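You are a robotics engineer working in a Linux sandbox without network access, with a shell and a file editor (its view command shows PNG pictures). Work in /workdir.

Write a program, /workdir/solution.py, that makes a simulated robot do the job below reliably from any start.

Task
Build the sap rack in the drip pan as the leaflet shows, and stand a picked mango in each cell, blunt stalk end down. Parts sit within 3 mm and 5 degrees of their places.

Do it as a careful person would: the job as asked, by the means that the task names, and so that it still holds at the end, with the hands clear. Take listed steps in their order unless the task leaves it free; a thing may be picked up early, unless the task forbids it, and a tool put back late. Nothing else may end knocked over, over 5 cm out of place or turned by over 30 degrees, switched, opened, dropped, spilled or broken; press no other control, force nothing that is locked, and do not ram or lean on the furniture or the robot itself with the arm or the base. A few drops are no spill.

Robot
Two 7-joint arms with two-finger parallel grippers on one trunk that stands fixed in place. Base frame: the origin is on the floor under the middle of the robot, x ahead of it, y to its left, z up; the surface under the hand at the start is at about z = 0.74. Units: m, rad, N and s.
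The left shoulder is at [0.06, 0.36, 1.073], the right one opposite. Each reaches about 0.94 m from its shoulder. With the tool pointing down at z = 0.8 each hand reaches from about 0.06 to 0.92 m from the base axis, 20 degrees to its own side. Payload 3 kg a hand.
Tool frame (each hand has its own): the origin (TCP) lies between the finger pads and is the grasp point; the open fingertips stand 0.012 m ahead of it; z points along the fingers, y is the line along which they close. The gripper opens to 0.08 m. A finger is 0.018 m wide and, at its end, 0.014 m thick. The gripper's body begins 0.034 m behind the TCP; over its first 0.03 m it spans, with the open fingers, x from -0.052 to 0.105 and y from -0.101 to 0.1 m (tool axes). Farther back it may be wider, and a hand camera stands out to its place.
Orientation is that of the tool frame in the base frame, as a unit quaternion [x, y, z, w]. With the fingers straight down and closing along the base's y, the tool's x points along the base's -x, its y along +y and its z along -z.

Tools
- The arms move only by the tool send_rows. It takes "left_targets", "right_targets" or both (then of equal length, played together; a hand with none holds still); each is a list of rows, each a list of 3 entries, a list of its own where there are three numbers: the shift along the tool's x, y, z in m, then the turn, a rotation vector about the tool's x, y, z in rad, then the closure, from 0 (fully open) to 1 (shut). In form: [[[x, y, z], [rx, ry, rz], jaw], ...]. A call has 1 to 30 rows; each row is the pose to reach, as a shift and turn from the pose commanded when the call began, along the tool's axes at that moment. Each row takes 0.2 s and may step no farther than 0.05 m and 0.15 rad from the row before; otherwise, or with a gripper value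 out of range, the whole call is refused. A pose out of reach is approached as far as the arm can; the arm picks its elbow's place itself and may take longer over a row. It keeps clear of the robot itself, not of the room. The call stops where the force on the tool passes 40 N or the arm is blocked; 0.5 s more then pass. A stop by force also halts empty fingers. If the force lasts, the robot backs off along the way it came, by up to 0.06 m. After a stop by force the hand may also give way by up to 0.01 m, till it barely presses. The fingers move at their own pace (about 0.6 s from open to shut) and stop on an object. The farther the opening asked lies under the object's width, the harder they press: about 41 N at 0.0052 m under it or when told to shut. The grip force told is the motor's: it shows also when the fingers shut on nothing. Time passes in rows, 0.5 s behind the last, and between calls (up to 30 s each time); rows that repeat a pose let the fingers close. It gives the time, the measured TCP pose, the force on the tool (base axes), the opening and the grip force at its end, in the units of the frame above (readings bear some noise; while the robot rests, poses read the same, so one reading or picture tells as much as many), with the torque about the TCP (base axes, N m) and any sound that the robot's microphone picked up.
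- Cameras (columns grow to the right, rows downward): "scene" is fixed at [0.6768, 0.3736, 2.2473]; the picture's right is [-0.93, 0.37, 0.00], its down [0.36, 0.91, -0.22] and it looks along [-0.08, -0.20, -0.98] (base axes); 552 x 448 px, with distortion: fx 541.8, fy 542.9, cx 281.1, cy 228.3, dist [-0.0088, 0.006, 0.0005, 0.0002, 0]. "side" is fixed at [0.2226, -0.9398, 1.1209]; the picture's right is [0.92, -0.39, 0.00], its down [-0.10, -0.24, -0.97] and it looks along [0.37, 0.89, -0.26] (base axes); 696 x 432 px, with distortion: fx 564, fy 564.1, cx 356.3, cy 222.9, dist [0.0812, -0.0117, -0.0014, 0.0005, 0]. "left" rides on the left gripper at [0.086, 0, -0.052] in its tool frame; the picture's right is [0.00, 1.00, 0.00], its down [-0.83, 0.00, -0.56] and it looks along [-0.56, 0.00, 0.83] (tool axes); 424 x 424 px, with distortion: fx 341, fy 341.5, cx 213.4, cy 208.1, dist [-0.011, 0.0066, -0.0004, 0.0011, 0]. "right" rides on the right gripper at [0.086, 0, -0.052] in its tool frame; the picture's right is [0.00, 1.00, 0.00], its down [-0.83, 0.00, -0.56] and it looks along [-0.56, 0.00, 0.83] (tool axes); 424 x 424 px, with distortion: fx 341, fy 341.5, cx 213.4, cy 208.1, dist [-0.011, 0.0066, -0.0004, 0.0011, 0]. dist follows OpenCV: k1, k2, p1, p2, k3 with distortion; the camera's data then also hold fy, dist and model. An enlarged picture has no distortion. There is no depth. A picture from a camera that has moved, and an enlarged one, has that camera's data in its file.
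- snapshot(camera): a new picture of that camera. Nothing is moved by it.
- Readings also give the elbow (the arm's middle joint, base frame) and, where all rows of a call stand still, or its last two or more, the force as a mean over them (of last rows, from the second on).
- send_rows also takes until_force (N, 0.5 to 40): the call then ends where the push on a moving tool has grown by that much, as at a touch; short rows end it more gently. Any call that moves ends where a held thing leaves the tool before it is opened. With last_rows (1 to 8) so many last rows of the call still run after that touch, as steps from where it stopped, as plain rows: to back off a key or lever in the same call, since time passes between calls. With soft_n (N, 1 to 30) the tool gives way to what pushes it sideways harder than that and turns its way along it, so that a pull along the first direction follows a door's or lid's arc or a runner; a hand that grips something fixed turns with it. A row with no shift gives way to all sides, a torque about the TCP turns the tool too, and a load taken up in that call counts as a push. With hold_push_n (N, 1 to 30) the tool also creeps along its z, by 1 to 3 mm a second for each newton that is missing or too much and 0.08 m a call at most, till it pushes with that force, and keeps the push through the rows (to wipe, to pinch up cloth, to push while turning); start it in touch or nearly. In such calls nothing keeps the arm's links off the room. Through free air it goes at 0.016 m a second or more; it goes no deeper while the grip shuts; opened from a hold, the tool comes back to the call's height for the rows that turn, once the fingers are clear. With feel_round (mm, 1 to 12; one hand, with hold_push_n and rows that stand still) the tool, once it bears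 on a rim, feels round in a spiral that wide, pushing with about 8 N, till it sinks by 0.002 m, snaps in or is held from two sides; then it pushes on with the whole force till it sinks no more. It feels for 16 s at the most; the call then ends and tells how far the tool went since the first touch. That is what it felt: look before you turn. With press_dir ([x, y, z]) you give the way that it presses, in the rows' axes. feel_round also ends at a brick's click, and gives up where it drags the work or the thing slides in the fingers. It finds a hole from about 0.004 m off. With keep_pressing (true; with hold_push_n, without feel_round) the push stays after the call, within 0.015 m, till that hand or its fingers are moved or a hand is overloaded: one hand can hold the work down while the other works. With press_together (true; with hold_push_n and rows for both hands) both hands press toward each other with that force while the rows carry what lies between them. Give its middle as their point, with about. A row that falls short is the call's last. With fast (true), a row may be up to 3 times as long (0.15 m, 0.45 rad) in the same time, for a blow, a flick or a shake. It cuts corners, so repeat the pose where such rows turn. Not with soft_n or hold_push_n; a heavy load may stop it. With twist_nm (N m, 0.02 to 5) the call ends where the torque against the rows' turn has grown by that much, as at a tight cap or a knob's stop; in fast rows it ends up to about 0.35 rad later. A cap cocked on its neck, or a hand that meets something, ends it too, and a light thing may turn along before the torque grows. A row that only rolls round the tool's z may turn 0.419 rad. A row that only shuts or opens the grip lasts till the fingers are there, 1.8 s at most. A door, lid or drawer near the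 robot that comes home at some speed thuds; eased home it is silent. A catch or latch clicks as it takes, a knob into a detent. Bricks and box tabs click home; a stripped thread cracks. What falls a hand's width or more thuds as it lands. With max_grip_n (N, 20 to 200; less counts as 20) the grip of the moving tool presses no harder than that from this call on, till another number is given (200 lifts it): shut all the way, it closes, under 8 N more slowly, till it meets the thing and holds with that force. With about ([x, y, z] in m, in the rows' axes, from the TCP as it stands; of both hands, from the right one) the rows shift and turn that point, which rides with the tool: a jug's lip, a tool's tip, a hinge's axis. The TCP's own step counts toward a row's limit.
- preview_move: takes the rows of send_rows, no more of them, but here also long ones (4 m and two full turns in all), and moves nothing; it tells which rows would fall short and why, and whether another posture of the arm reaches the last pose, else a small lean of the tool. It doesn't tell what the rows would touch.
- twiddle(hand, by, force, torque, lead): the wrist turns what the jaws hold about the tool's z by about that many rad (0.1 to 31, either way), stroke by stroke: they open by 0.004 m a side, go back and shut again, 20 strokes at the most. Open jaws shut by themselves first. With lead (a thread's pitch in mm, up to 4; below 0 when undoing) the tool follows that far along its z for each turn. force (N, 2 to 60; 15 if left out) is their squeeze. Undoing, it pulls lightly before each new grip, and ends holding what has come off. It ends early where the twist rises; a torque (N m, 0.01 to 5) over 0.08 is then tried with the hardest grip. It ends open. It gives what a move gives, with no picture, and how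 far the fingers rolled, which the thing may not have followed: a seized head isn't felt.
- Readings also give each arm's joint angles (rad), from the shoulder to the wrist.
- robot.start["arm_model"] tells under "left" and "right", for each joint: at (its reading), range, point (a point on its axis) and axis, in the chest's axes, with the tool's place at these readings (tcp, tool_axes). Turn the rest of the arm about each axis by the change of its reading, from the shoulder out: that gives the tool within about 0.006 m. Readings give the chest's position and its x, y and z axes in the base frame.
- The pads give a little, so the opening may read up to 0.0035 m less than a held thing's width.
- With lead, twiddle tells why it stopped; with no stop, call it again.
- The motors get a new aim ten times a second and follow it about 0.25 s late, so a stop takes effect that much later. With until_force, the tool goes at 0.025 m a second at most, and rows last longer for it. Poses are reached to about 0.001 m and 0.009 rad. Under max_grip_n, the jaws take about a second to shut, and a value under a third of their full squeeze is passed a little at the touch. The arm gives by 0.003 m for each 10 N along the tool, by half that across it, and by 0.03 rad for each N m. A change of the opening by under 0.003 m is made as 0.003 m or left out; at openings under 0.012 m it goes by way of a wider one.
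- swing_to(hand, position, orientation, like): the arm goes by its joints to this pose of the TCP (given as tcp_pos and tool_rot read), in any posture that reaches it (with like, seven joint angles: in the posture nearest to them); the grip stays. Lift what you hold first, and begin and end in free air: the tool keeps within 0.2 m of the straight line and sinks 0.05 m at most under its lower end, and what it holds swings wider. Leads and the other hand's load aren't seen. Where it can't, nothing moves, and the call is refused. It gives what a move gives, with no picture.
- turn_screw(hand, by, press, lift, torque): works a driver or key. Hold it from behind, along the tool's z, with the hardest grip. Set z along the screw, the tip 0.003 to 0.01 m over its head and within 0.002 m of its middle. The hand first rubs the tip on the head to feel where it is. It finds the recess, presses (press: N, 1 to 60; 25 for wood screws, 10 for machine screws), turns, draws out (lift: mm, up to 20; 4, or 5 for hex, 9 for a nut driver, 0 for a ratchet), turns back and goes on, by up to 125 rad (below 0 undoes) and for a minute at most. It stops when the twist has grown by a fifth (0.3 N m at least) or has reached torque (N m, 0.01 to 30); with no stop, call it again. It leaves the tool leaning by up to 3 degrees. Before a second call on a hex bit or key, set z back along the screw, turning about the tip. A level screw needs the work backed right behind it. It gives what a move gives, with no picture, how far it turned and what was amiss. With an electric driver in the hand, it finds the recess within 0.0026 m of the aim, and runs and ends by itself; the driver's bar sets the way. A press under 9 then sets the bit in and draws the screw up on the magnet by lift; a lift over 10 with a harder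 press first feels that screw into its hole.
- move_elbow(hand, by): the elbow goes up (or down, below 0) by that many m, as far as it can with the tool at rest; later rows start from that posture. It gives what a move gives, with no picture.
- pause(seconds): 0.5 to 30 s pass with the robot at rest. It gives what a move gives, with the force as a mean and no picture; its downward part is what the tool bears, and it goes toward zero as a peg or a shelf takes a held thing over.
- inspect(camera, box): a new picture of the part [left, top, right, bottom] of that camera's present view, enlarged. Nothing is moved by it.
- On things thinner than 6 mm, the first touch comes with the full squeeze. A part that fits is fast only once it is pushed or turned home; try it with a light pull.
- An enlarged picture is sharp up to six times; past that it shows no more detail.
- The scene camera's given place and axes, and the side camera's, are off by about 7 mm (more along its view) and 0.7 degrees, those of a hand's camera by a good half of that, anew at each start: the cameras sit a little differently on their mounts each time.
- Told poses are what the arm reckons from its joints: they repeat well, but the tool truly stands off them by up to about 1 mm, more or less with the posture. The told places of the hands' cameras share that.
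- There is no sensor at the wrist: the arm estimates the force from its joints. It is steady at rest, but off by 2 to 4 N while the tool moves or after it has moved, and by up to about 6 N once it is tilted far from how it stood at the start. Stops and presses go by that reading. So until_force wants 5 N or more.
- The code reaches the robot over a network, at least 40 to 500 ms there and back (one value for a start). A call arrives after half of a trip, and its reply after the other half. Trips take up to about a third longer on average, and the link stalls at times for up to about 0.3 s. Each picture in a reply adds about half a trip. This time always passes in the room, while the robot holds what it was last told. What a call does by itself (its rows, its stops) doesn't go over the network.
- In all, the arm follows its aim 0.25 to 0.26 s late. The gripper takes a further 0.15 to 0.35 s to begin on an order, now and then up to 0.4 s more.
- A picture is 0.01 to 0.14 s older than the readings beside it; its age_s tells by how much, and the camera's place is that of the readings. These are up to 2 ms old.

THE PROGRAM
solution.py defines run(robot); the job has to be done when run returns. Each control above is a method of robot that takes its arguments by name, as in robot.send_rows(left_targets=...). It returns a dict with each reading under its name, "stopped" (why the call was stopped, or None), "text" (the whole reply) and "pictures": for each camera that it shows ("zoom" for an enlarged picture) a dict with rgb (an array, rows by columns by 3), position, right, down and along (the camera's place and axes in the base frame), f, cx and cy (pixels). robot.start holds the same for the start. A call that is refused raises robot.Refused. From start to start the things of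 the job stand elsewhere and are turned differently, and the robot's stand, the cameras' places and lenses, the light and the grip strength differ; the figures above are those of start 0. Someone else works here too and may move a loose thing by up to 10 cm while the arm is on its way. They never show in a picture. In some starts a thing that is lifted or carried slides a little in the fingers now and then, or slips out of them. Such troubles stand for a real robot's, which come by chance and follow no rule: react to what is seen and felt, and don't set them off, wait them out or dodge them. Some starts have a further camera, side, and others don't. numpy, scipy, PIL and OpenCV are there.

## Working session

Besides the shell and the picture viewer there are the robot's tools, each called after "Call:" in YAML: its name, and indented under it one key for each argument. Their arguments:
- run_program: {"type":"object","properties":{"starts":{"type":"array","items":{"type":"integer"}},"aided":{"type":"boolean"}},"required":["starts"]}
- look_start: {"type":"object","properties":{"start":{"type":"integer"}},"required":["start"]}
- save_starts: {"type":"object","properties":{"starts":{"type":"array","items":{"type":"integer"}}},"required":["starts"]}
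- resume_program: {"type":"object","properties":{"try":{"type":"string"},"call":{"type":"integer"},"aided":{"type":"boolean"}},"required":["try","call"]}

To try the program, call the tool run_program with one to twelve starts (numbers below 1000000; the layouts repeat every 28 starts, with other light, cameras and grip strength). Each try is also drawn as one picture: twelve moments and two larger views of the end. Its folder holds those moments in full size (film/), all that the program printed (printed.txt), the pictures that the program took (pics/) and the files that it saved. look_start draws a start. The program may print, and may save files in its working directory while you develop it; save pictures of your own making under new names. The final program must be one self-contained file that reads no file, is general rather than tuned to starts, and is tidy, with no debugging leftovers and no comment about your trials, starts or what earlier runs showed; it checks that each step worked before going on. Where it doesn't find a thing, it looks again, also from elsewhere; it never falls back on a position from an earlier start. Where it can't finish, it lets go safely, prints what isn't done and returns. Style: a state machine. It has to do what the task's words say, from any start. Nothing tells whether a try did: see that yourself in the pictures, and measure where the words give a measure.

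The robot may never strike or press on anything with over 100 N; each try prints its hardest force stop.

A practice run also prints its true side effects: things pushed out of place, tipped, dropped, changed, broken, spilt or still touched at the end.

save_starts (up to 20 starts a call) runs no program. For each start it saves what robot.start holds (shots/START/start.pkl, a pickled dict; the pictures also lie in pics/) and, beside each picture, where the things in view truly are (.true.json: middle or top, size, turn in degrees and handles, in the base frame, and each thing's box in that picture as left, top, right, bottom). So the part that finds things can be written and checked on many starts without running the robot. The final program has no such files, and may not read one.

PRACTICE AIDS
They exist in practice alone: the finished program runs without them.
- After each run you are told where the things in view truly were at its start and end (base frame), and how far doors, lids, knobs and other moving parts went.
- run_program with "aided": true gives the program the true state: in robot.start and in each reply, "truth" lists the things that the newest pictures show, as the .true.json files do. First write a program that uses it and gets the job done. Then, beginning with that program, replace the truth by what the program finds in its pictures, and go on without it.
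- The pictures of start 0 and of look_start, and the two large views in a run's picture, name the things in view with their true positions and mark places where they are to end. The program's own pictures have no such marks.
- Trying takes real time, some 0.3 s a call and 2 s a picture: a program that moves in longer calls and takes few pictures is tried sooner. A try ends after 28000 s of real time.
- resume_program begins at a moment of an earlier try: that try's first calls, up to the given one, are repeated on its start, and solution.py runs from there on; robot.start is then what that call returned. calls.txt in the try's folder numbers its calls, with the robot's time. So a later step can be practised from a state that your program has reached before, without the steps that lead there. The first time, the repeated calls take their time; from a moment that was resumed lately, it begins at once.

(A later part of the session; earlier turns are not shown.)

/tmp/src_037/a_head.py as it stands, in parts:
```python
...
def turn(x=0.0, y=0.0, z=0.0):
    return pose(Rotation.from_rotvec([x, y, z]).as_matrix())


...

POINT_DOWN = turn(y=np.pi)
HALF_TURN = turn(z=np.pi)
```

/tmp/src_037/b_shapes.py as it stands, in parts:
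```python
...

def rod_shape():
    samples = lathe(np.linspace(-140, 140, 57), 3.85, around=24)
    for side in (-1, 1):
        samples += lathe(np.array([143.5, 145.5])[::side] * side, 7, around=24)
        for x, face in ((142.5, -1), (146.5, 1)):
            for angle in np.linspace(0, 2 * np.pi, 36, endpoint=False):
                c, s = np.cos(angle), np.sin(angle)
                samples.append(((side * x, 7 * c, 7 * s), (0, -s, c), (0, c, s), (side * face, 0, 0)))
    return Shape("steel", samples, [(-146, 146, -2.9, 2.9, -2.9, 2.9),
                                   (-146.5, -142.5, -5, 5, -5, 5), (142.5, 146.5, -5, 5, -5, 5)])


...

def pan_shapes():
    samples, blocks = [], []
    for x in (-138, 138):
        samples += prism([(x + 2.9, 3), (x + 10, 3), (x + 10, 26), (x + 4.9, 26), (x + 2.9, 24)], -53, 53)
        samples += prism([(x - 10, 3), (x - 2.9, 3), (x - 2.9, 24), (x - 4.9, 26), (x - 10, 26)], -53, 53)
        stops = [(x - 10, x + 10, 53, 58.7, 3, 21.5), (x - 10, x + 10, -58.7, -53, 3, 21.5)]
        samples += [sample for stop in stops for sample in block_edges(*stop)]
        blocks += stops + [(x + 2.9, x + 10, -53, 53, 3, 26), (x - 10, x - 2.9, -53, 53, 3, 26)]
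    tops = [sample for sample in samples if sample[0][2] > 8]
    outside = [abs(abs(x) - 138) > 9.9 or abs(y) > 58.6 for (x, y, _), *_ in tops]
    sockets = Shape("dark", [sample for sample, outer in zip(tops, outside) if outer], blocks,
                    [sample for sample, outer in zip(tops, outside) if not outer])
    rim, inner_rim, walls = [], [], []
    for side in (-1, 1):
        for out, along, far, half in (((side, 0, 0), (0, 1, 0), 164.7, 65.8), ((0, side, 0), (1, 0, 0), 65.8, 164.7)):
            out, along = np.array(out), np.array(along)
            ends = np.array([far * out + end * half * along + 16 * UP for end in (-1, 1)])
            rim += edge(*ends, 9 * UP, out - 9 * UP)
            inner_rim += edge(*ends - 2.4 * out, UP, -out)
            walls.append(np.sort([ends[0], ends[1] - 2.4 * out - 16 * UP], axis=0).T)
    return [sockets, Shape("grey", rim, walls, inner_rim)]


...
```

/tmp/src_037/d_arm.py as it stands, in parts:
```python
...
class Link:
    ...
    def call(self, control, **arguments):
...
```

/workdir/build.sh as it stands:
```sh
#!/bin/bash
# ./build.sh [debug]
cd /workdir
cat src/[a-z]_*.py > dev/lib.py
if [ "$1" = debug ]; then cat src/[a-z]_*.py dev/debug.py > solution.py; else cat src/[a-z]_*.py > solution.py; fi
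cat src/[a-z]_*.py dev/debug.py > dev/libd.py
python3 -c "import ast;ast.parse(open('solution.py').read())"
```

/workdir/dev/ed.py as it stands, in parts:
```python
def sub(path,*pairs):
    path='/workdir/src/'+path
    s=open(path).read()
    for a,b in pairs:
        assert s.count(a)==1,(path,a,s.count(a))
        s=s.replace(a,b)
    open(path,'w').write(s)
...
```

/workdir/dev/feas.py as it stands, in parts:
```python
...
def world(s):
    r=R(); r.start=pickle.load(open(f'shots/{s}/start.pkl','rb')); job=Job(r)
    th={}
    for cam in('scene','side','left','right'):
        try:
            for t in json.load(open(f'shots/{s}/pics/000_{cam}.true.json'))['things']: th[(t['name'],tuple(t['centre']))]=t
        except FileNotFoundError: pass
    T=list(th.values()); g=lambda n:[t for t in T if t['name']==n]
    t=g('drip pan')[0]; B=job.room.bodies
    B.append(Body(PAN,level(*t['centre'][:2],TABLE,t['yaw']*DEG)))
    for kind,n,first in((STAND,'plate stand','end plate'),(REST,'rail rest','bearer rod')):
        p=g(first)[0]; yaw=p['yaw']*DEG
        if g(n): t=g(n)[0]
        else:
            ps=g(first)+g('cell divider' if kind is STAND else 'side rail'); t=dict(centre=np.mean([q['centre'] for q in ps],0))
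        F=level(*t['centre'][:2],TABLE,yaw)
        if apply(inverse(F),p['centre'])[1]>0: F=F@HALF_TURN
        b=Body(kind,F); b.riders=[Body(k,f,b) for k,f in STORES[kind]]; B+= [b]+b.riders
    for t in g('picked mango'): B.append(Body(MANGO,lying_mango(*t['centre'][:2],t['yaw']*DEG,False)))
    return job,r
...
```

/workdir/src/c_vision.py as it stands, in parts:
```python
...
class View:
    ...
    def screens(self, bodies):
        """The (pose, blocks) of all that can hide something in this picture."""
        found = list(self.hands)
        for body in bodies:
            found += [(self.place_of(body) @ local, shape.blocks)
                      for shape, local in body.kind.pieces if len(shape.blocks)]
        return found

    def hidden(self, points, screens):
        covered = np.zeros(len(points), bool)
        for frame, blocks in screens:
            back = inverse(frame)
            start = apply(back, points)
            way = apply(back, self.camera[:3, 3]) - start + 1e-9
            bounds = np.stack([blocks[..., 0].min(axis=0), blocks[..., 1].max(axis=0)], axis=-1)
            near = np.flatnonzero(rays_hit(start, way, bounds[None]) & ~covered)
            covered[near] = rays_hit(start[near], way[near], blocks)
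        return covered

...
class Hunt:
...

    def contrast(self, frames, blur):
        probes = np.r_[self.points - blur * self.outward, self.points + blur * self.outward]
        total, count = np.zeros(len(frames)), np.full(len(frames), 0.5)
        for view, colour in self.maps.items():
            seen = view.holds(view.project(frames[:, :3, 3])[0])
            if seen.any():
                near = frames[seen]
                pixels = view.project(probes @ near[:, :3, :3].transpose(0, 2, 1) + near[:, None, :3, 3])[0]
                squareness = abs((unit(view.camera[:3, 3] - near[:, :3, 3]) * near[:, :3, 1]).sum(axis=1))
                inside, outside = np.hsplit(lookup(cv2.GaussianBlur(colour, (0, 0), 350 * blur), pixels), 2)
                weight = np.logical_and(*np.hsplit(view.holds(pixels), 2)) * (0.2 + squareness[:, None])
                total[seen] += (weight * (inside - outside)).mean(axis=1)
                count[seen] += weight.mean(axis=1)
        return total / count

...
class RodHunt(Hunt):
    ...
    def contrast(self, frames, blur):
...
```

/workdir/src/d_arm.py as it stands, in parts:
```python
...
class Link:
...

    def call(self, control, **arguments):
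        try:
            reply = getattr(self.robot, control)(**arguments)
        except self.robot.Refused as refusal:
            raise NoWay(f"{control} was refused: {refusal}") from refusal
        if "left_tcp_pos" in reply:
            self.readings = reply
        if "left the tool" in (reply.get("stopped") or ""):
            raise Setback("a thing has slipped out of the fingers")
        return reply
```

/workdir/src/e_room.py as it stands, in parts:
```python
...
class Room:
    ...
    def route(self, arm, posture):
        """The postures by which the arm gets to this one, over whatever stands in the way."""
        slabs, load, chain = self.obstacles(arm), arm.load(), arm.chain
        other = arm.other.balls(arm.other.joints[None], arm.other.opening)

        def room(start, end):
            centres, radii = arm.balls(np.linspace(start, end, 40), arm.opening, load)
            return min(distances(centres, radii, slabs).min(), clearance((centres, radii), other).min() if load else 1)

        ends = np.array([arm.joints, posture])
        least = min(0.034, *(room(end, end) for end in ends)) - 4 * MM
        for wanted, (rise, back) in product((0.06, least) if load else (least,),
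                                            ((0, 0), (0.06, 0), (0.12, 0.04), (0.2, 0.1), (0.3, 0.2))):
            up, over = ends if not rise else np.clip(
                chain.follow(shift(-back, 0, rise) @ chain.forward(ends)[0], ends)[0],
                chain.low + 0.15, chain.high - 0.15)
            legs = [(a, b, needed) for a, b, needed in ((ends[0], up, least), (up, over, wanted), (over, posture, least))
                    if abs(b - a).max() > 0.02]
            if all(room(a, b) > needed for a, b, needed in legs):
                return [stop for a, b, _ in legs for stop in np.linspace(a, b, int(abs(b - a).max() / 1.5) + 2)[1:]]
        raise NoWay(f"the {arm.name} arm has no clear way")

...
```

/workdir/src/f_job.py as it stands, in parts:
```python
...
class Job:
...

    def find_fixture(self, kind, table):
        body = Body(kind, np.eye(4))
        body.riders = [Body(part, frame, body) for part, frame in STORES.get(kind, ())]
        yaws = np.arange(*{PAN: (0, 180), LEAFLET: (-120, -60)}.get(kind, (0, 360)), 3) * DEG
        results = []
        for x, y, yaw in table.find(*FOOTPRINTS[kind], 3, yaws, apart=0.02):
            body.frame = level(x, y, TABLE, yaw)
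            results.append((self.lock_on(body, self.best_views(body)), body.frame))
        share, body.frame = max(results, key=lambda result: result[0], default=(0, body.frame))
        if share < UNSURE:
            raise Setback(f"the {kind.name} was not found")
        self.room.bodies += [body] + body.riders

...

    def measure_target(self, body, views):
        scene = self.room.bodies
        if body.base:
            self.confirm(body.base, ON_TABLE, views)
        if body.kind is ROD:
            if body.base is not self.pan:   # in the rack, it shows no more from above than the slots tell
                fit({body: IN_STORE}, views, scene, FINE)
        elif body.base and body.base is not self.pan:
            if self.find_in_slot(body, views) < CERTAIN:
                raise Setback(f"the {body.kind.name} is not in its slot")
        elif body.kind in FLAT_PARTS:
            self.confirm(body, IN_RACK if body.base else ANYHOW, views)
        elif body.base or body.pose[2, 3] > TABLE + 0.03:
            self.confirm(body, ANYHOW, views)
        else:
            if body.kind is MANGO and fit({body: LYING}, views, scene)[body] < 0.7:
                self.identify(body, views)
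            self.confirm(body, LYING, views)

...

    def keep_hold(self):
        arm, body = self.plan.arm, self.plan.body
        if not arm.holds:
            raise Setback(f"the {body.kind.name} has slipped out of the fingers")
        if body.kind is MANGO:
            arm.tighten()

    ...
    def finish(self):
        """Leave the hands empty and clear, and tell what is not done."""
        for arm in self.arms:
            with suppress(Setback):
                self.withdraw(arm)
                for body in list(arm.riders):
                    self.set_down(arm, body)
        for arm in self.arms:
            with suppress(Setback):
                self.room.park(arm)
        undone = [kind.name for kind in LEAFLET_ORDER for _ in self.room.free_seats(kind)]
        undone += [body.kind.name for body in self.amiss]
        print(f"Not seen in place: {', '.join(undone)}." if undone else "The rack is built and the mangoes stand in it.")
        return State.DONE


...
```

```bash
cd /workdir/dev; python3 - <<'E'
from ed import *
sub('a_head.py',("POINT_DOWN = turn(y=np.pi)\nHALF_TURN = turn(z=np.pi)\n","POINT_DOWN = turn(y=np.pi)\n"))
sub('e_room.py',("""            legs = [(a, b, needed) for a, b, needed in ((ends[0], up, least), (up, over, wanted), (over, posture, least))
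                    if abs(b - a).max() > 0.02]
""","""            legs = [(ends[0], up, least), (up, over, wanted), (over, posture, least)]
            legs = [(a, b, needed) for a, b, needed in legs if abs(b - a).max() > 0.02]
"""))
sub('f_job.py',("""        print(f"Not seen in place: {', '.join(undone)}." if undone else "The rack is built and the mangoes stand in it.")
""","""        if undone:
            print(f"Not seen in place: {', '.join(undone)}.")
        else:
            print("The rack is built and the mangoes stand in it.")
"""),
("""    def find_fixture(self, kind, table):
""","""    def find_fixture(self, kind, table):
        \"\"\"Find the pan, the leaflet or a store with its parts, anywhere on the table.\"\"\"
"""),
("""    def measure_target(self, body, views):
""","""    def measure_target(self, body, views):
        \"\"\"Measure the thing that is about to be taken, with as much leeway as its place gives it.\"\"\"
"""),
("""    def keep_hold(self):
""","""    def keep_hold(self):
        \"\"\"See that the load is still between the fingers.\"\"\"
"""))
sub('b_shapes.py',("""def rod_shape():
""","""def rod_shape():
    \"\"\"A rod along x, with a collar at each end.\"\"\"
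"""),
("""def pan_shapes():
""","""def pan_shapes():
    \"\"\"The pan's two dark sockets for the end plates, and its rim.\"\"\"
"""))
sub('c_vision.py',("""    def hidden(self, points, screens):
""","""    def hidden(self, points, screens):
        \"\"\"Which of the points lie behind the screens.\"\"\"
"""),
("""    def contrast(self, frames, blur):
        probes""","""    def contrast(self, frames, blur):
        \"\"\"For each pose, how much more of the colour lies just inside the outline than just outside.\"\"\"
        probes"""),
("""    def contrast(self, frames, blur):
        points =""","""    def contrast(self, frames, blur):
        \"\"\"For each pose, how much of a thin line lies along the rod, less what goes on past its ends.\"\"\"
        points ="""))
sub('d_arm.py',("""    def call(self, control, **arguments):
""","""    def call(self, control, **arguments):
        \"\"\"Use a control and keep its readings. A refusal or a lost load is a setback.\"\"\"
"""))
E
cd ..; sed -i 's/F@HALF_TURN/F@turn(z=np.pi)/' dev/feas.py; grep -n HALF_TURN dev/*.py | grep -v "^dev/lib"; ./build.sh; awk 'length>120{print FILENAME": "FNR": "$0}' solution.py; wc solution.py; cat dev/debug.py; cat dev/rp.py
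```

```text
  2318  14245 115503 solution.py


# ================================================================ debug hooks (never in the final build)
import pickle as _pickle, time as _time, os as _os, traceback as _tb
np.set_printoptions(precision=2, suppress=True, linewidth=200)
_D = dict(n=0, log=[], txt=[], calls=0, t0=_time.time(), truth={})
def _say(*a):
    _D['txt'].append(f"[{_D['calls']}] " + ' '.join(str(x) for x in a))
def _v(T):
    v = to_vector(T); return np.r_[v[:3] / MM, v[3:] / DEG]
def _overlay(view, bodies, scene):
    im = np.ascontiguousarray(view.picture['rgb'][..., ::-1]).copy()
    scene = list(scene) + [b for body in bodies for b in [body] + body.riders if b not in scene]
    sc = view.screens(scene)
    for body in bodies:
        for shape, local in body.pieces(without=bodies):
            fr = view.place_of(body) @ local
            e = view.edges(shape, fr, sc); m = view.match(shape, fr, sc, 0.6 * MM)
            if m is None: continue
            for p, o, g in zip(e[1], e[3], m.confirmed):
                im[int(round(p[1])), int(round(p[0]))] = ((0, 255, 0) if g else (0, 0, 255)) if o else (255, 255, 0)
    return im
_fit = fit
def fit(free, views, scene, reaches=COARSE, calibrate=False):
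    before = {b: b.frame for b in free}
    _ids = {id(b): i for i, b in enumerate(list(scene) + [b for b in free if b not in scene])}
    _D.setdefault('fits', {})[_D['n'] + 1] = dict(
        bodies=[(b.kind.name + ('*' if b.kind is GRIPPED_MANGO else ''), b.frame, getattr(b.base, 'name', None) or _ids.get(id(b.base)), b.seat) for b in list(scene) + [b for b in free if b not in scene]],
        free={_ids[id(b)]: l for b, l in free.items()}, views=[(v.call, v.told) for v in views], call=_D['calls'], reaches=reaches,
        arms={a.name: (a.mount, a.cast) for a in views[0].arm.link.arms})
    r = _fit(free, views, scene, reaches, calibrate)
    _D['n'] += 1
    for b in (free if _D.get('draw', True) or _D['job'].calibrated and len(_D['job'].room.all(PAN)) else ()):
        _say(f"fit{_D['n']} {b.kind.name} share {r[b]:.2f} moved", _v(inverse(before[b]) @ b.frame), 'at', b.pose[:3, 3] / MM, f"{heading(b.pose)/DEG:.1f}")
    if calibrate: _say('mount', views[0].arm.name, _v(inverse(Arm.MOUNT) @ views[0].arm.mount))
    if free and _D.get('draw', True):
        _os.makedirs('dbg', exist_ok=True)
        cv2.imwrite(f"dbg/{_D['n']:03d}.png", np.hstack([_overlay(v, list(free), scene) for v in (views[:1] + views[1:][-1:])]))
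    return r
_vinit = View.__init__
def _vi(self, picture, arm):
    self.call = _D['calls']; _vinit(self, picture, arm)
View.__init__ = _vi
_call = Link.call
def _logged(self, control, **k):
    _D['calls'] += 1
    try:
        r = _call(self, control, **k)
    except NoWay as e:
        _D['calls'] -= 1; _say('REFUSED', control, e); raise
    except Setback as e:
        _D['log'].append((control, k, self.readings)); _say('NOTE lost', control, *[(a.pose[:3, 3] / MM).round() for a in self.arms if a.riders], 'thud' if 'thud' in self.readings['text'] else ''); raise
    _D['log'].append((control, k, r))
    if r.get('stopped'): _say('stopped:', r['stopped'][:110])
    if 'sound' in r.get('text', '').lower() or 'heard' in r.get('text', '').lower(): _say('text:', r['text'][-200:])
    if control == 'send_rows':
        h = 'left' if 'left_targets' in k else 'right'
        if 'until_force' in k or k[h + '_targets'][-1][0] == [0, 0, 0]:
            _say(h, 'at', np.array(r[h + '_tcp_pos']) / MM, 'F', np.array(r[h + '_force']), 'w', r[h + '_gripper_width'], 'g', r[h + '_grip_force'])
    return r
Link.call = _logged
def _wrap(name):
    f = getattr(Job, name)
    def g(self):
        _say('==', name, f"cpu {_time.process_time():.0f}s real {_time.time()-_D['t0']:.0f}s")
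        _D['job'] = self
        _D['draw'] = name not in ('survey', 'take_stock')
        try: r = f(self)
        except Setback as e: _say('SETBACK', e); raise
        finally: open('debug.txt', 'w').write('\n'.join(_D['txt']) + '\n')
        if name == 'choose' and self.plan and not self.plan.goal:
            p = self.plan; _say('NOTE rescue', p.arm.name, p.body.kind.name, f'cost {p.cost:.1f}')
        elif name == 'choose' and self.plan and r is not State.FINISH:
            p = self.plan; _say('plan', p.arm.name, p.body.kind.name, 'seat', p.goal.seat, f'cost {p.cost:.1f}', 'lean', round(np.degrees(np.arcsin(p.grip.frame[0, 2]))), 'x', round(p.grip.frame[0, 3] / MM), 'camx', round(p.grip.frame[0, 0], 1), 'az', round(np.degrees(np.arctan2(p.goal.frame[1, 1], p.goal.frame[0, 1]))), p.over_goal)
        if name == 'check':
            b = self.plan.body
            if b.kind is MANGO: _say('mango in pan', b.frame[:3, 3] / MM, 'axis', b.frame[:3, 0], f'lean {np.degrees(np.arccos(-b.frame[2, 0])):.0f}')
        if name in ('take_stock',):
            for b in self.room.bodies:
                _say('  ', b.kind.name, b.seat, b.pose[:3, 3] / MM, f"{heading(b.pose)/DEG:.1f}", f"up {b.pose[2,2]:.1f}")
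        return r
    setattr(Job, name, g)
for _s in State:
    if _s is not State.DONE: _wrap(_s.name.lower())
_seat_of = seat_of
def seat_of(body):
    r = _seat_of(body); m = body.kind.corners.mean(axis=0)
    f = min(body.kind.seats, key=lambda f: np.linalg.norm(apply(f, m) - apply(body.frame, m)))
    _say('SEAT' if r is not None else 'OFFSEAT', body.kind.name, r, (apply(body.frame, m) - apply(f, m)) / MM, np.degrees(np.arccos(np.minimum(1, abs((body.frame[:3, :2] * f[:3, :2]).sum(axis=0))))))
    return r
_watch = Room.watch
def _w(self, holder, point):
    r = _watch(self, holder, point)
    if not r: _say('NOWATCH')
    return r
Room.watch = _w
def run(robot):
    try: Job(robot).run()
    except Exception: _say(_tb.format_exc()); raise
    finally:
        if 'truth' in robot.start:
            _T = robot.snapshot(camera='scene')['truth']
            _p = [t for t in _T if t['name'] == 'drip pan']
            if _p:
                _P = inverse(level(*_p[0]['centre'][:2], TABLE, _p[0]['yaw'] * DEG))
                _say('TRUTH', '; '.join(f"{t['name'].split()[-1]} {np.round(apply(_P, t['centre']) / MM).astype(int)} y{(t['yaw'] - _p[0]['yaw'] + 180) % 360 - 180:.0f} t{t['tilt']} h{(t['foot_top_z'][1]-t['foot_top_z'][0])/MM:.0f}" for t in _T if t['name'].split()[-1] in ('plate', 'rod', 'rail', 'divider', 'mango')))
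        open('debug.txt', 'w').write('\n'.join(_D['txt']) + '\n')
        _pickle.dump((robot.start, _D['log']), open('log.pkl', 'wb'))
        _pickle.dump(_D.get('fits'), open('fits.pkl', 'wb'))
# compact report of runs:  python3 dev/rp.py 023
import sys,glob,re
for d in sorted(sum((glob.glob(f'runs/{p}*') for p in sys.argv[1:]),[]),key=lambda d:(d[:8],int(d.split('start')[1]))):
    try: L=open(d+'/debug.txt').read().split('\n')
    except FileNotFoundError: print(d,'no debug'); continue
    out=[];state=''
    for l in L:
        n=re.match(r'\[(\d+)\]',l); n=n.group(1) if n else ''
        if '== ' in l: state=l.split()[2]
        if ' plan ' in l:
            m=re.search(r'plan (\w)\w+ (?:\w+ )?(\w+) seat (\w+) cost ([\d.]+) lean (-?\d+) x (-?\d+) camx (\S+) az (-?\d+)',l)
            out.append(f'{m[2][:3]}{m[3][0]}{m[1]}'+(f'({m[5]},{m[6]},{"up" if m[7][0]=="-" else "un"},az{m[8]})' if m[2]=='mango' else ''))
        elif 'SETBACK' in l: out.append(f'!![{n}]{l.split("SETBACK")[1][:60]}!!')
        elif 'REFUSED' in l: out.append(f'ref[{n}]')
        elif 'stopped:' in l: out.append(f'~{state[:3]}')
        elif 'lean' in l and 'in pan' in l: out.append('L'+l.split('lean')[1].strip())
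        elif 'OFFSEAT' in l: out.append(f'<[{n}]{l.split(chr(93),1)[1]}>')
        elif 'NOWATCH' in l: out.append('NOWATCH')
        elif 'Traceback' in l: out.append('CRASH')
        elif 'NOTE' in l: out.append(f'<[{n}]{l.split("NOTE")[1]}>')
        elif 'TRUTH' in l: out.append('T:'+','.join(re.findall(r'mango [^;]* (t\d+ h\d+)',l)))
        elif re.search(r'fit\d+ ',l) and state in('carry','insert'):
            m=re.search(r'fit(\d+) (?:\w+ )?(\w+) share ([\d.]+) moved \[([^]]*)\]',l); v=[float(x) for x in m[4].split()]
            if max(map(abs,v[:3]))>2.5 or max(map(abs,v[3:]))>4 or float(m[3])<(0.25 if m[2]=='rod' else 0.42): out.append(f'{{f{m[1]} {m[2][:3]} {m[3]} '+','.join(f'{x:.0f}' for x in v)+'}')
    print(d[5:],' '.join(out)); print()
```

```bash
cd /workdir; ./build.sh debug; df -h . | tail -1; du -sh runs
```

```text
/dev/vda        252G   20G   62G  25% /
19G	runs
```

Call:
run_program:
  starts: [97,98,99,100,101,102]
  aided: false

```text
start 97: the program ran to its end; ended at 1147 s after 608 calls; force stops 0; side effects: none; picture: runs/041_start97/film.png
truly, at the start (base frame, m): drip pan middle [0.493, 0.007, 0.753], turned 164.0 degrees; end plate middle [0.439, -0.285, 0.795], turned 24.0 degrees; end plate middle [0.457, -0.323, 0.795], turned 24.0 degrees; cell divider middle [0.388, -0.17, 0.766], turned 24.0 degrees; cell divider middle [0.405, -0.208, 0.766], turned 24.0 degrees; cell divider middle [0.422, -0.246, 0.766], turned 24.0 degrees; bearer rod middle [0.556, 0.293, 0.761], turned -94.0 degrees; side rail middle [0.641, 0.288, 0.766], turned -94.0 degrees; bearer rod middle [0.598, 0.291, 0.761], turned -94.0 degrees; side rail middle [0.683, 0.285, 0.766], turned -94.0 degrees; picked mango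 middle [0.611, -0.188, 0.763], turned -13.0 degrees; picked mango middle [0.608, -0.316, 0.763], turned 4.0 degrees; picked mango middle [0.701, -0.423, 0.763], turned 26.0 degrees; picked mango middle [0.733, -0.041, 0.763], turned -94.0 degrees; rail rest middle [0.62, 0.289, 0.751], turned -94.0 degrees; plate stand middle [0.422, -0.246, 0.75], turned -66.0 degrees
truly, at the end (base frame, m): drip pan middle [0.493, 0.007, 0.753], turned 164.0 degrees; end plate middle [0.36, 0.044, 0.792], turned 74.0 degrees; end plate middle [0.625, -0.032, 0.792], turned 74.0 degrees; cell divider middle [0.559, -0.013, 0.821], turned 74.0 degrees; cell divider middle [0.493, 0.007, 0.822], turned 74.0 degrees; cell divider middle [0.427, 0.026, 0.821], turned 74.0 degrees; bearer rod middle [0.498, 0.023, 0.784], turned -16.0 degrees; side rail middle [0.503, 0.04, 0.821], turned -16.0 degrees; bearer rod middle [0.488, -0.011, 0.784], turned -16.0 degrees; side rail middle [0.484, -0.027, 0.821], turned -16.0 degrees; picked mango middle [0.388, 0.038, 0.839], turned 0.0 degrees; picked mango middle [0.455, 0.019, 0.839], turned -3.0 degrees; picked mango middle [0.52, 0.0, 0.839], turned -4.0 degrees; picked mango middle [0.597, -0.019, 0.841], turned -120.0 degrees
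The rack is built and the mangoes stand in it.

start 98: the program ran to its end; ended at 852 s after 597 calls; force stops 0; side effects: none; picture: runs/041_start98/film.png
truly, at the start (base frame, m): drip pan middle [0.405, 0.096, 0.753], turned -140.0 degrees; end plate middle [0.505, -0.257, 0.795], turned 2.0 degrees; end plate middle [0.506, -0.299, 0.795], turned 2.0 degrees; cell divider middle [0.501, -0.131, 0.766], turned 2.0 degrees; cell divider middle [0.502, -0.173, 0.766], turned 2.0 degrees; cell divider middle [0.504, -0.215, 0.766], turned 2.0 degrees; bearer rod middle [0.455, 0.462, 0.761], turned -99.0 degrees; side rail middle [0.538, 0.449, 0.766], turned -99.0 degrees; bearer rod middle [0.496, 0.456, 0.761], turned -99.0 degrees; side rail middle [0.58, 0.442, 0.766], turned -99.0 degrees; picked mango middle [0.767, -0.119, 0.763], turned 5.0 degrees; picked mango middle [0.753, -0.211, 0.763], turned 5.0 degrees; picked mango middle [0.784, -0.299, 0.763], turned -2.0 degrees; picked mango middle [0.735, 0.138, 0.763], turned -120.0 degrees; plate stand middle [0.504, -0.215, 0.75], turned -88.0 degrees; rail rest middle [0.518, 0.452, 0.751], turned -99.0 degrees
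truly, at the end (base frame, m): drip pan middle [0.405, 0.096, 0.753], turned -140.0 degrees; end plate middle [0.511, 0.186, 0.792], turned 130.0 degrees; end plate middle [0.301, 0.007, 0.792], turned 130.0 degrees; cell divider middle [0.406, 0.096, 0.821], turned 130.0 degrees; cell divider middle [0.458, 0.141, 0.822], turned 130.0 degrees; cell divider middle [0.354, 0.051, 0.821], turned 130.0 degrees; bearer rod middle [0.417, 0.083, 0.784], turned -140.0 degrees; side rail middle [0.384, 0.123, 0.821], turned -140.0 degrees; bearer rod middle [0.394, 0.11, 0.784], turned -140.0 degrees; side rail middle [0.428, 0.07, 0.821], turned -140.0 degrees; picked mango middle [0.382, 0.075, 0.838], turned -141.0 degrees; picked mango middle [0.489, 0.166, 0.838], turned -151.0 degrees; picked mango middle [0.436, 0.122, 0.838], turned -144.0 degrees; picked mango middle [0.33, 0.028, 0.839], turned 127.0 degrees
The rack is built and the mangoes stand in it.

start 99: the program ran to its end; ended at 975 s after 601 calls; force stops 0; side effects: none; picture: runs/041_start99/film.png
truly, at the start (base frame, m): drip pan middle [0.57, 0.044, 0.753], turned 156.0 degrees; end plate middle [0.617, -0.297, 0.795], turned 25.0 degrees; end plate middle [0.635, -0.335, 0.795], turned 25.0 degrees; cell divider middle [0.564, -0.183, 0.766], turned 25.0 degrees; cell divider middle [0.582, -0.221, 0.766], turned 25.0 degrees; cell divider middle [0.6, -0.259, 0.766], turned 25.0 degrees; bearer rod middle [0.705, 0.336, 0.761], turned -75.0 degrees; side rail middle [0.787, 0.359, 0.766], turned -75.0 degrees; bearer rod middle [0.746, 0.347, 0.761], turned -75.0 degrees; side rail middle [0.827, 0.37, 0.766], turned -75.0 degrees; picked mango middle [0.8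, -0.192, 0.763], turned -29.0 degrees; picked mango middle [0.82, -0.305, 0.763], turned 0.0 degrees; picked mango middle [0.883, -0.413, 0.763], turned 25.0 degrees; picked mango middle [0.831, 0.019, 0.763], turned -80.0 degrees; plate stand middle [0.6, -0.259, 0.75], turned -65.0 degrees; rail rest middle [0.766, 0.353, 0.751], turned -75.0 degrees
truly, at the end (base frame, m): drip pan middle [0.57, 0.044, 0.753], turned 156.0 degrees; end plate middle [0.444, 0.101, 0.792], turned 66.0 degrees; end plate middle [0.696, -0.012, 0.792], turned 66.0 degrees; cell divider middle [0.507, 0.073, 0.822], turned 66.0 degrees; cell divider middle [0.57, 0.044, 0.821], turned 66.0 degrees; cell divider middle [0.633, 0.016, 0.821], turned 66.0 degrees; bearer rod middle [0.578, 0.06, 0.784], turned -24.0 degrees; side rail middle [0.556, 0.012, 0.821], turned -24.0 degrees; bearer rod middle [0.563, 0.028, 0.784], turned -24.0 degrees; side rail middle [0.584, 0.076, 0.821], turned -24.0 degrees; picked mango middle [0.469, 0.084, 0.841], turned 20.0 degrees; picked mango middle [0.664, 0.009, 0.841], turned -51.0 degrees; picked mango middle [0.533, 0.063, 0.838], turned -18.0 degrees; picked mango middle [0.605, 0.032, 0.839], turned 16.0 degrees
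The rack is built and the mangoes stand in it.

start 100: the program ran to its end; ended at 961 s after 578 calls; force stops 0; side effects: none; picture: runs/041_start100/film.png
truly, at the start (base frame, m): drip pan middle [0.545, 0.026, 0.753], turned -81.0 degrees; end plate middle [0.558, -0.349, 0.795], turned -7.0 degrees; end plate middle [0.553, -0.391, 0.795], turned -7.0 degrees; cell divider middle [0.574, -0.224, 0.766], turned -7.0 degrees; cell divider middle [0.569, -0.266, 0.766], turned -7.0 degrees; cell divider middle [0.563, -0.307, 0.766], turned -7.0 degrees; bearer rod middle [0.641, 0.365, 0.761], turned -97.0 degrees; side rail middle [0.725, 0.355, 0.766], turned -97.0 degrees; bearer rod middle [0.683, 0.36, 0.761], turned -97.0 degrees; side rail middle [0.767, 0.351, 0.766], turned -97.0 degrees; picked mango middle [0.731, -0.149, 0.763], turned -15.0 degrees; picked mango middle [0.724, -0.274, 0.763], turned -8.0 degrees; picked mango middle [0.806, -0.386, 0.763], turned -31.0 degrees; picked mango middle [0.727, -0.004, 0.763], turned -92.0 degrees; plate stand middle [0.563, -0.307, 0.75], turned -97.0 degrees; rail rest middle [0.704, 0.358, 0.751], turned -97.0 degrees
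truly, at the end (base frame, m): drip pan middle [0.545, 0.026, 0.753], turned -81.0 degrees; end plate middle [0.567, -0.11, 0.792], turned 9.0 degrees; end plate middle [0.522, 0.162, 0.792], turned 9.0 degrees; cell divider middle [0.533, 0.095, 0.822], turned 10.0 degrees; cell divider middle [0.556, -0.041, 0.822], turned 10.0 degrees; cell divider middle [0.544, 0.027, 0.822], turned 10.0 degrees; bearer rod middle [0.562, 0.028, 0.784], turned -81.0 degrees; side rail middle [0.579, 0.032, 0.822], turned -81.0 degrees; bearer rod middle [0.527, 0.023, 0.784], turned -81.0 degrees; side rail middle [0.51, 0.021, 0.821], turned -81.0 degrees; picked mango middle [0.566, -0.075, 0.841], turned -147.0 degrees; picked mango middle [0.541, 0.061, 0.84], turned -33.0 degrees; picked mango middle [0.551, -0.001, 0.839], turned -67.0 degrees; picked mango middle [0.533, 0.129, 0.839], turned -164.0 degrees
The rack is built and the mangoes stand in it.

start 101: the program ran to its end; ended at 806 s after 569 calls; force stops 0; side effects: none; picture: runs/041_start101/film.png
truly, at the start (base frame, m): drip pan middle [0.539, 0.119, 0.753], turned -167.0 degrees; end plate middle [0.485, -0.179, 0.795], turned 20.0 degrees; end plate middle [0.499, -0.219, 0.795], turned 20.0 degrees; cell divider middle [0.442, -0.061, 0.766], turned 20.0 degrees; cell divider middle [0.456, -0.1, 0.766], turned 20.0 degrees; cell divider middle [0.471, -0.14, 0.766], turned 20.0 degrees; bearer rod middle [0.61, 0.48, 0.761], turned -110.0 degrees; side rail middle [0.689, 0.451, 0.766], turned -110.0 degrees; bearer rod middle [0.649, 0.466, 0.761], turned -110.0 degrees; side rail middle [0.729, 0.436, 0.766], turned -110.0 degrees; picked mango middle [0.643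, -0.125, 0.763], turned 2.0 degrees; picked mango middle [0.818, -0.127, 0.763], turned 0.0 degrees; picked mango middle [0.7, -0.276, 0.763], turned 31.0 degrees; picked mango middle [0.774, -0.005, 0.763], turned -93.0 degrees; plate stand middle [0.471, -0.14, 0.75], turned -70.0 degrees; rail rest middle [0.669, 0.458, 0.751], turned -110.0 degrees
truly, at the end (base frame, m): drip pan middle [0.539, 0.119, 0.753], turned -167.0 degrees; end plate middle [0.674, 0.15, 0.792], turned 103.0 degrees; end plate middle [0.404, 0.088, 0.792], turned 103.0 degrees; cell divider middle [0.539, 0.119, 0.822], turned 103.0 degrees; cell divider middle [0.607, 0.135, 0.822], turned 103.0 degrees; cell divider middle [0.472, 0.103, 0.822], turned 103.0 degrees; bearer rod middle [0.545, 0.102, 0.784], turned 13.0 degrees; side rail middle [0.547, 0.085, 0.822], turned -167.0 degrees; bearer rod middle [0.536, 0.137, 0.784], turned 13.0 degrees; side rail middle [0.531, 0.153, 0.821], turned 13.0 degrees; picked mango middle [0.577, 0.128, 0.838], turned -154.0 degrees; picked mango middle [0.439, 0.091, 0.841], turned 97.0 degrees; picked mango middle [0.508, 0.11, 0.838], turned 149.0 degrees; picked mango middle [0.644, 0.143, 0.838], turned -172.0 degrees
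The rack is built and the mangoes stand in it.

start 102: the program ran to its end; ended at 854 s after 577 calls; force stops 0; side effects: none; picture: runs/041_start102/film.png
truly, at the start (base frame, m): drip pan middle [0.552, 0.065, 0.753], turned -47.0 degrees; end plate middle [0.461, -0.318, 0.795], turned -17.0 degrees; end plate middle [0.449, -0.358, 0.795], turned -17.0 degrees; cell divider middle [0.498, -0.197, 0.766], turned -17.0 degrees; cell divider middle [0.485, -0.238, 0.766], turned -17.0 degrees; cell divider middle [0.473, -0.278, 0.766], turned -17.0 degrees; bearer rod middle [0.501, 0.406, 0.761], turned -76.0 degrees; side rail middle [0.583, 0.426, 0.766], turned -76.0 degrees; bearer rod middle [0.542, 0.416, 0.761], turned -76.0 degrees; side rail middle [0.624, 0.436, 0.766], turned -76.0 degrees; picked mango middle [0.705, -0.177, 0.763], turned 3.0 degrees; picked mango middle [0.661, -0.27, 0.763], turned -14.0 degrees; picked mango middle [0.828, -0.341, 0.763], turned 31.0 degrees; picked mango middle [0.764, 0.119, 0.763], turned -83.0 degrees; rail rest middle [0.562, 0.421, 0.751], turned -76.0 degrees; plate stand middle [0.473, -0.278, 0.75], turned -107.0 degrees
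truly, at the end (base frame, m): drip pan middle [0.552, 0.065, 0.753], turned -47.0 degrees; end plate middle [0.647, -0.035, 0.792], turned 43.0 degrees; end plate middle [0.457, 0.165, 0.792], turned 43.0 degrees; cell divider middle [0.552, 0.065, 0.821], turned 44.0 degrees; cell divider middle [0.504, 0.115, 0.821], turned 43.0 degrees; cell divider middle [0.599, 0.015, 0.821], turned 43.0 degrees; bearer rod middle [0.565, 0.077, 0.784], turned -47.0 degrees; side rail middle [0.527, 0.041, 0.821], turned -47.0 degrees; bearer rod middle [0.54, 0.053, 0.784], turned -47.0 degrees; side rail middle [0.577, 0.089, 0.821], turned -47.0 degrees; picked mango middle [0.627, -0.008, 0.84], turned 65.0 degrees; picked mango middle [0.576, 0.042, 0.839], turned -8.0 degrees; picked mango middle [0.525, 0.095, 0.838], turned -30.0 degrees; picked mango middle [0.484, 0.141, 0.84], turned 9.0 degrees
The rack is built and the mangoes stand in it.
```

```bash
cd /workdir; python3 dev/rp.py 041; ls runs/041_start97; cat runs/041_start97/printed.txt
```

```text
041_start97 manNr(-20,0,un,az31) ~lay pla0r {f94 pla 0.23 -1,-0,-2,0,1,-0} pla1l rod0l {f118 rod 0.93 3,-0,1,0,0,0} rod1l rai0l rai1l div0l div1l div2l man3r(26,-15,un,az-45) {f200 man 0.39 0,-0,-0,0,0,-0} {f201 man 0.41 -0,-0,0,1,0,0} {f202 man 0.38 1,0,2,1,3,-0} L2 man2r(26,-15,un,az-45) {f216 man 0.36 0,0,-0,0,-0,-0} {f217 man 0.37 0,0,-0,0,-0,-0} {f218 man 0.41 2,0,1,0,-0,-0} L3 man1r(38,-15,un,az-45) L2 man0r(38,-19,un,az-90) L3

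041_start98 pla0r pla1r rod0l rod1l ~ins rai0l rai1l div2r div0r div1r man3r(10,-19,un,az0) L7 man2r(10,-19,un,az0) L4 man1l(26,-19,un,az-15) ref[516] ref[517] ref[518] ref[518] ref[518] ref[518] ref[518] ref[518] ref[518] NOWATCH {f228 man 0.35 -0,0,0,1,-0,0} {f229 man 0.33 0,-0,-0,0,0,-0} {f230 man 0.35 1,0,2,0,2,0} L3 man0l(38,-19,un,az-30) ref[557] ref[558] ref[558] L3

041_start99 pla0r {f90 pla 0.10 -1,-0,2,0,-1,0} ~ins pla1r ref[106] ref[107] ref[108] rod0l rod1l rai0l rai1l div0r div1r div2r man3r(20,-15,up,az105) L8 man2r(48,-15,un,az-45) {f208 man 0.82 2,0,-4,0,1,-0} L2 man1l(48,-15,un,az-45) {f220 man 0.75 1,0,-5,-2,0,-0} L1 manNr(0,0,up,az50) man0r(38,-19,un,az-105) {f238 man 0.64 2,-0,-4,-4,2,-0} {f240 man 0.59 3,-0,-0,1,3,-0} {f244 man 0.39 -0,0,1,1,-1,-0} L18

041_start100 pla0r pla1r rod0l rod1l rai0l rai1l div0r div1r div2r man3l(48,-15,un,az-45) L3 man2r(38,-15,un,az-45) L2 man1r(26,-15,un,az-45) L2 man0r(10,-19,un,az-90) L5

041_start101 pla0r pla1l rod0l rod1l rai0l rai1l div0r div1l div2l man3l(20,-19,up,az0) ~gra ~gra NOWATCH {f197 man 0.86 3,0,-1,0,1,-0} L0 man2l(20,-15,up,az-15) L3 man1r(48,-19,un,az-15) L1 man0r(20,-19,up,az-90) {f236 man 0.79 3,0,-1,0,-0,-1} L3

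041_start102 pla0r pla1r rod0l ~ins rod1l rai0l rai1l div0r div1r div2r {f196 div 0.08 1,-0,-9,0,-3,-0} {f197 div 1.00 -1,0,-7,-0,1,0} div2r man3l(48,-15,un,az-45) L0 man2r(48,-15,un,az-45) {f222 man 0.93 3,1,-3,0,1,1} L3 man1l(38,-19,un,az-30) {f234 man 0.78 1,-0,-4,-3,1,0} L2 man0r(5,-19,up,az-90) {f248 man 0.86 3,0,-2,2,1,-1} L1

calls.txt
dbg
debug.txt
film
film.png
fits.pkl
log.pkl
pics
printed.txt
solution.py
The rack is built and the mangoes stand in it.
```

View /workdir/runs/041_start97/film.png

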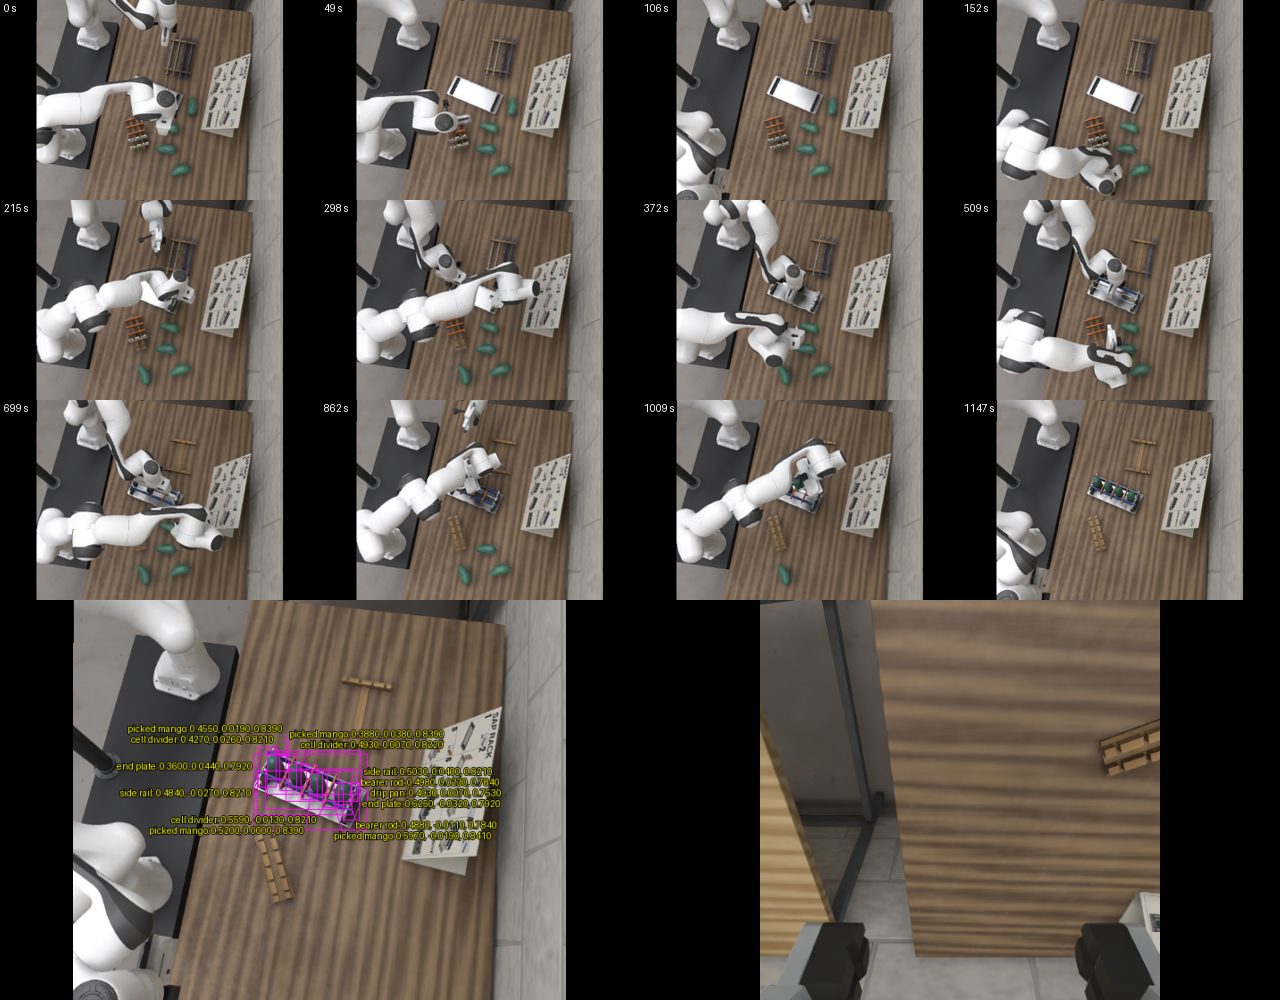

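```bash
cd /workdir; ./build.sh; grep -n "debug\|pickle\|open(\|truth" solution.py; md5sum solution.py
```

```text
1df32bf41e9b256d8c19a52ca0ab2b78  solution.py
```

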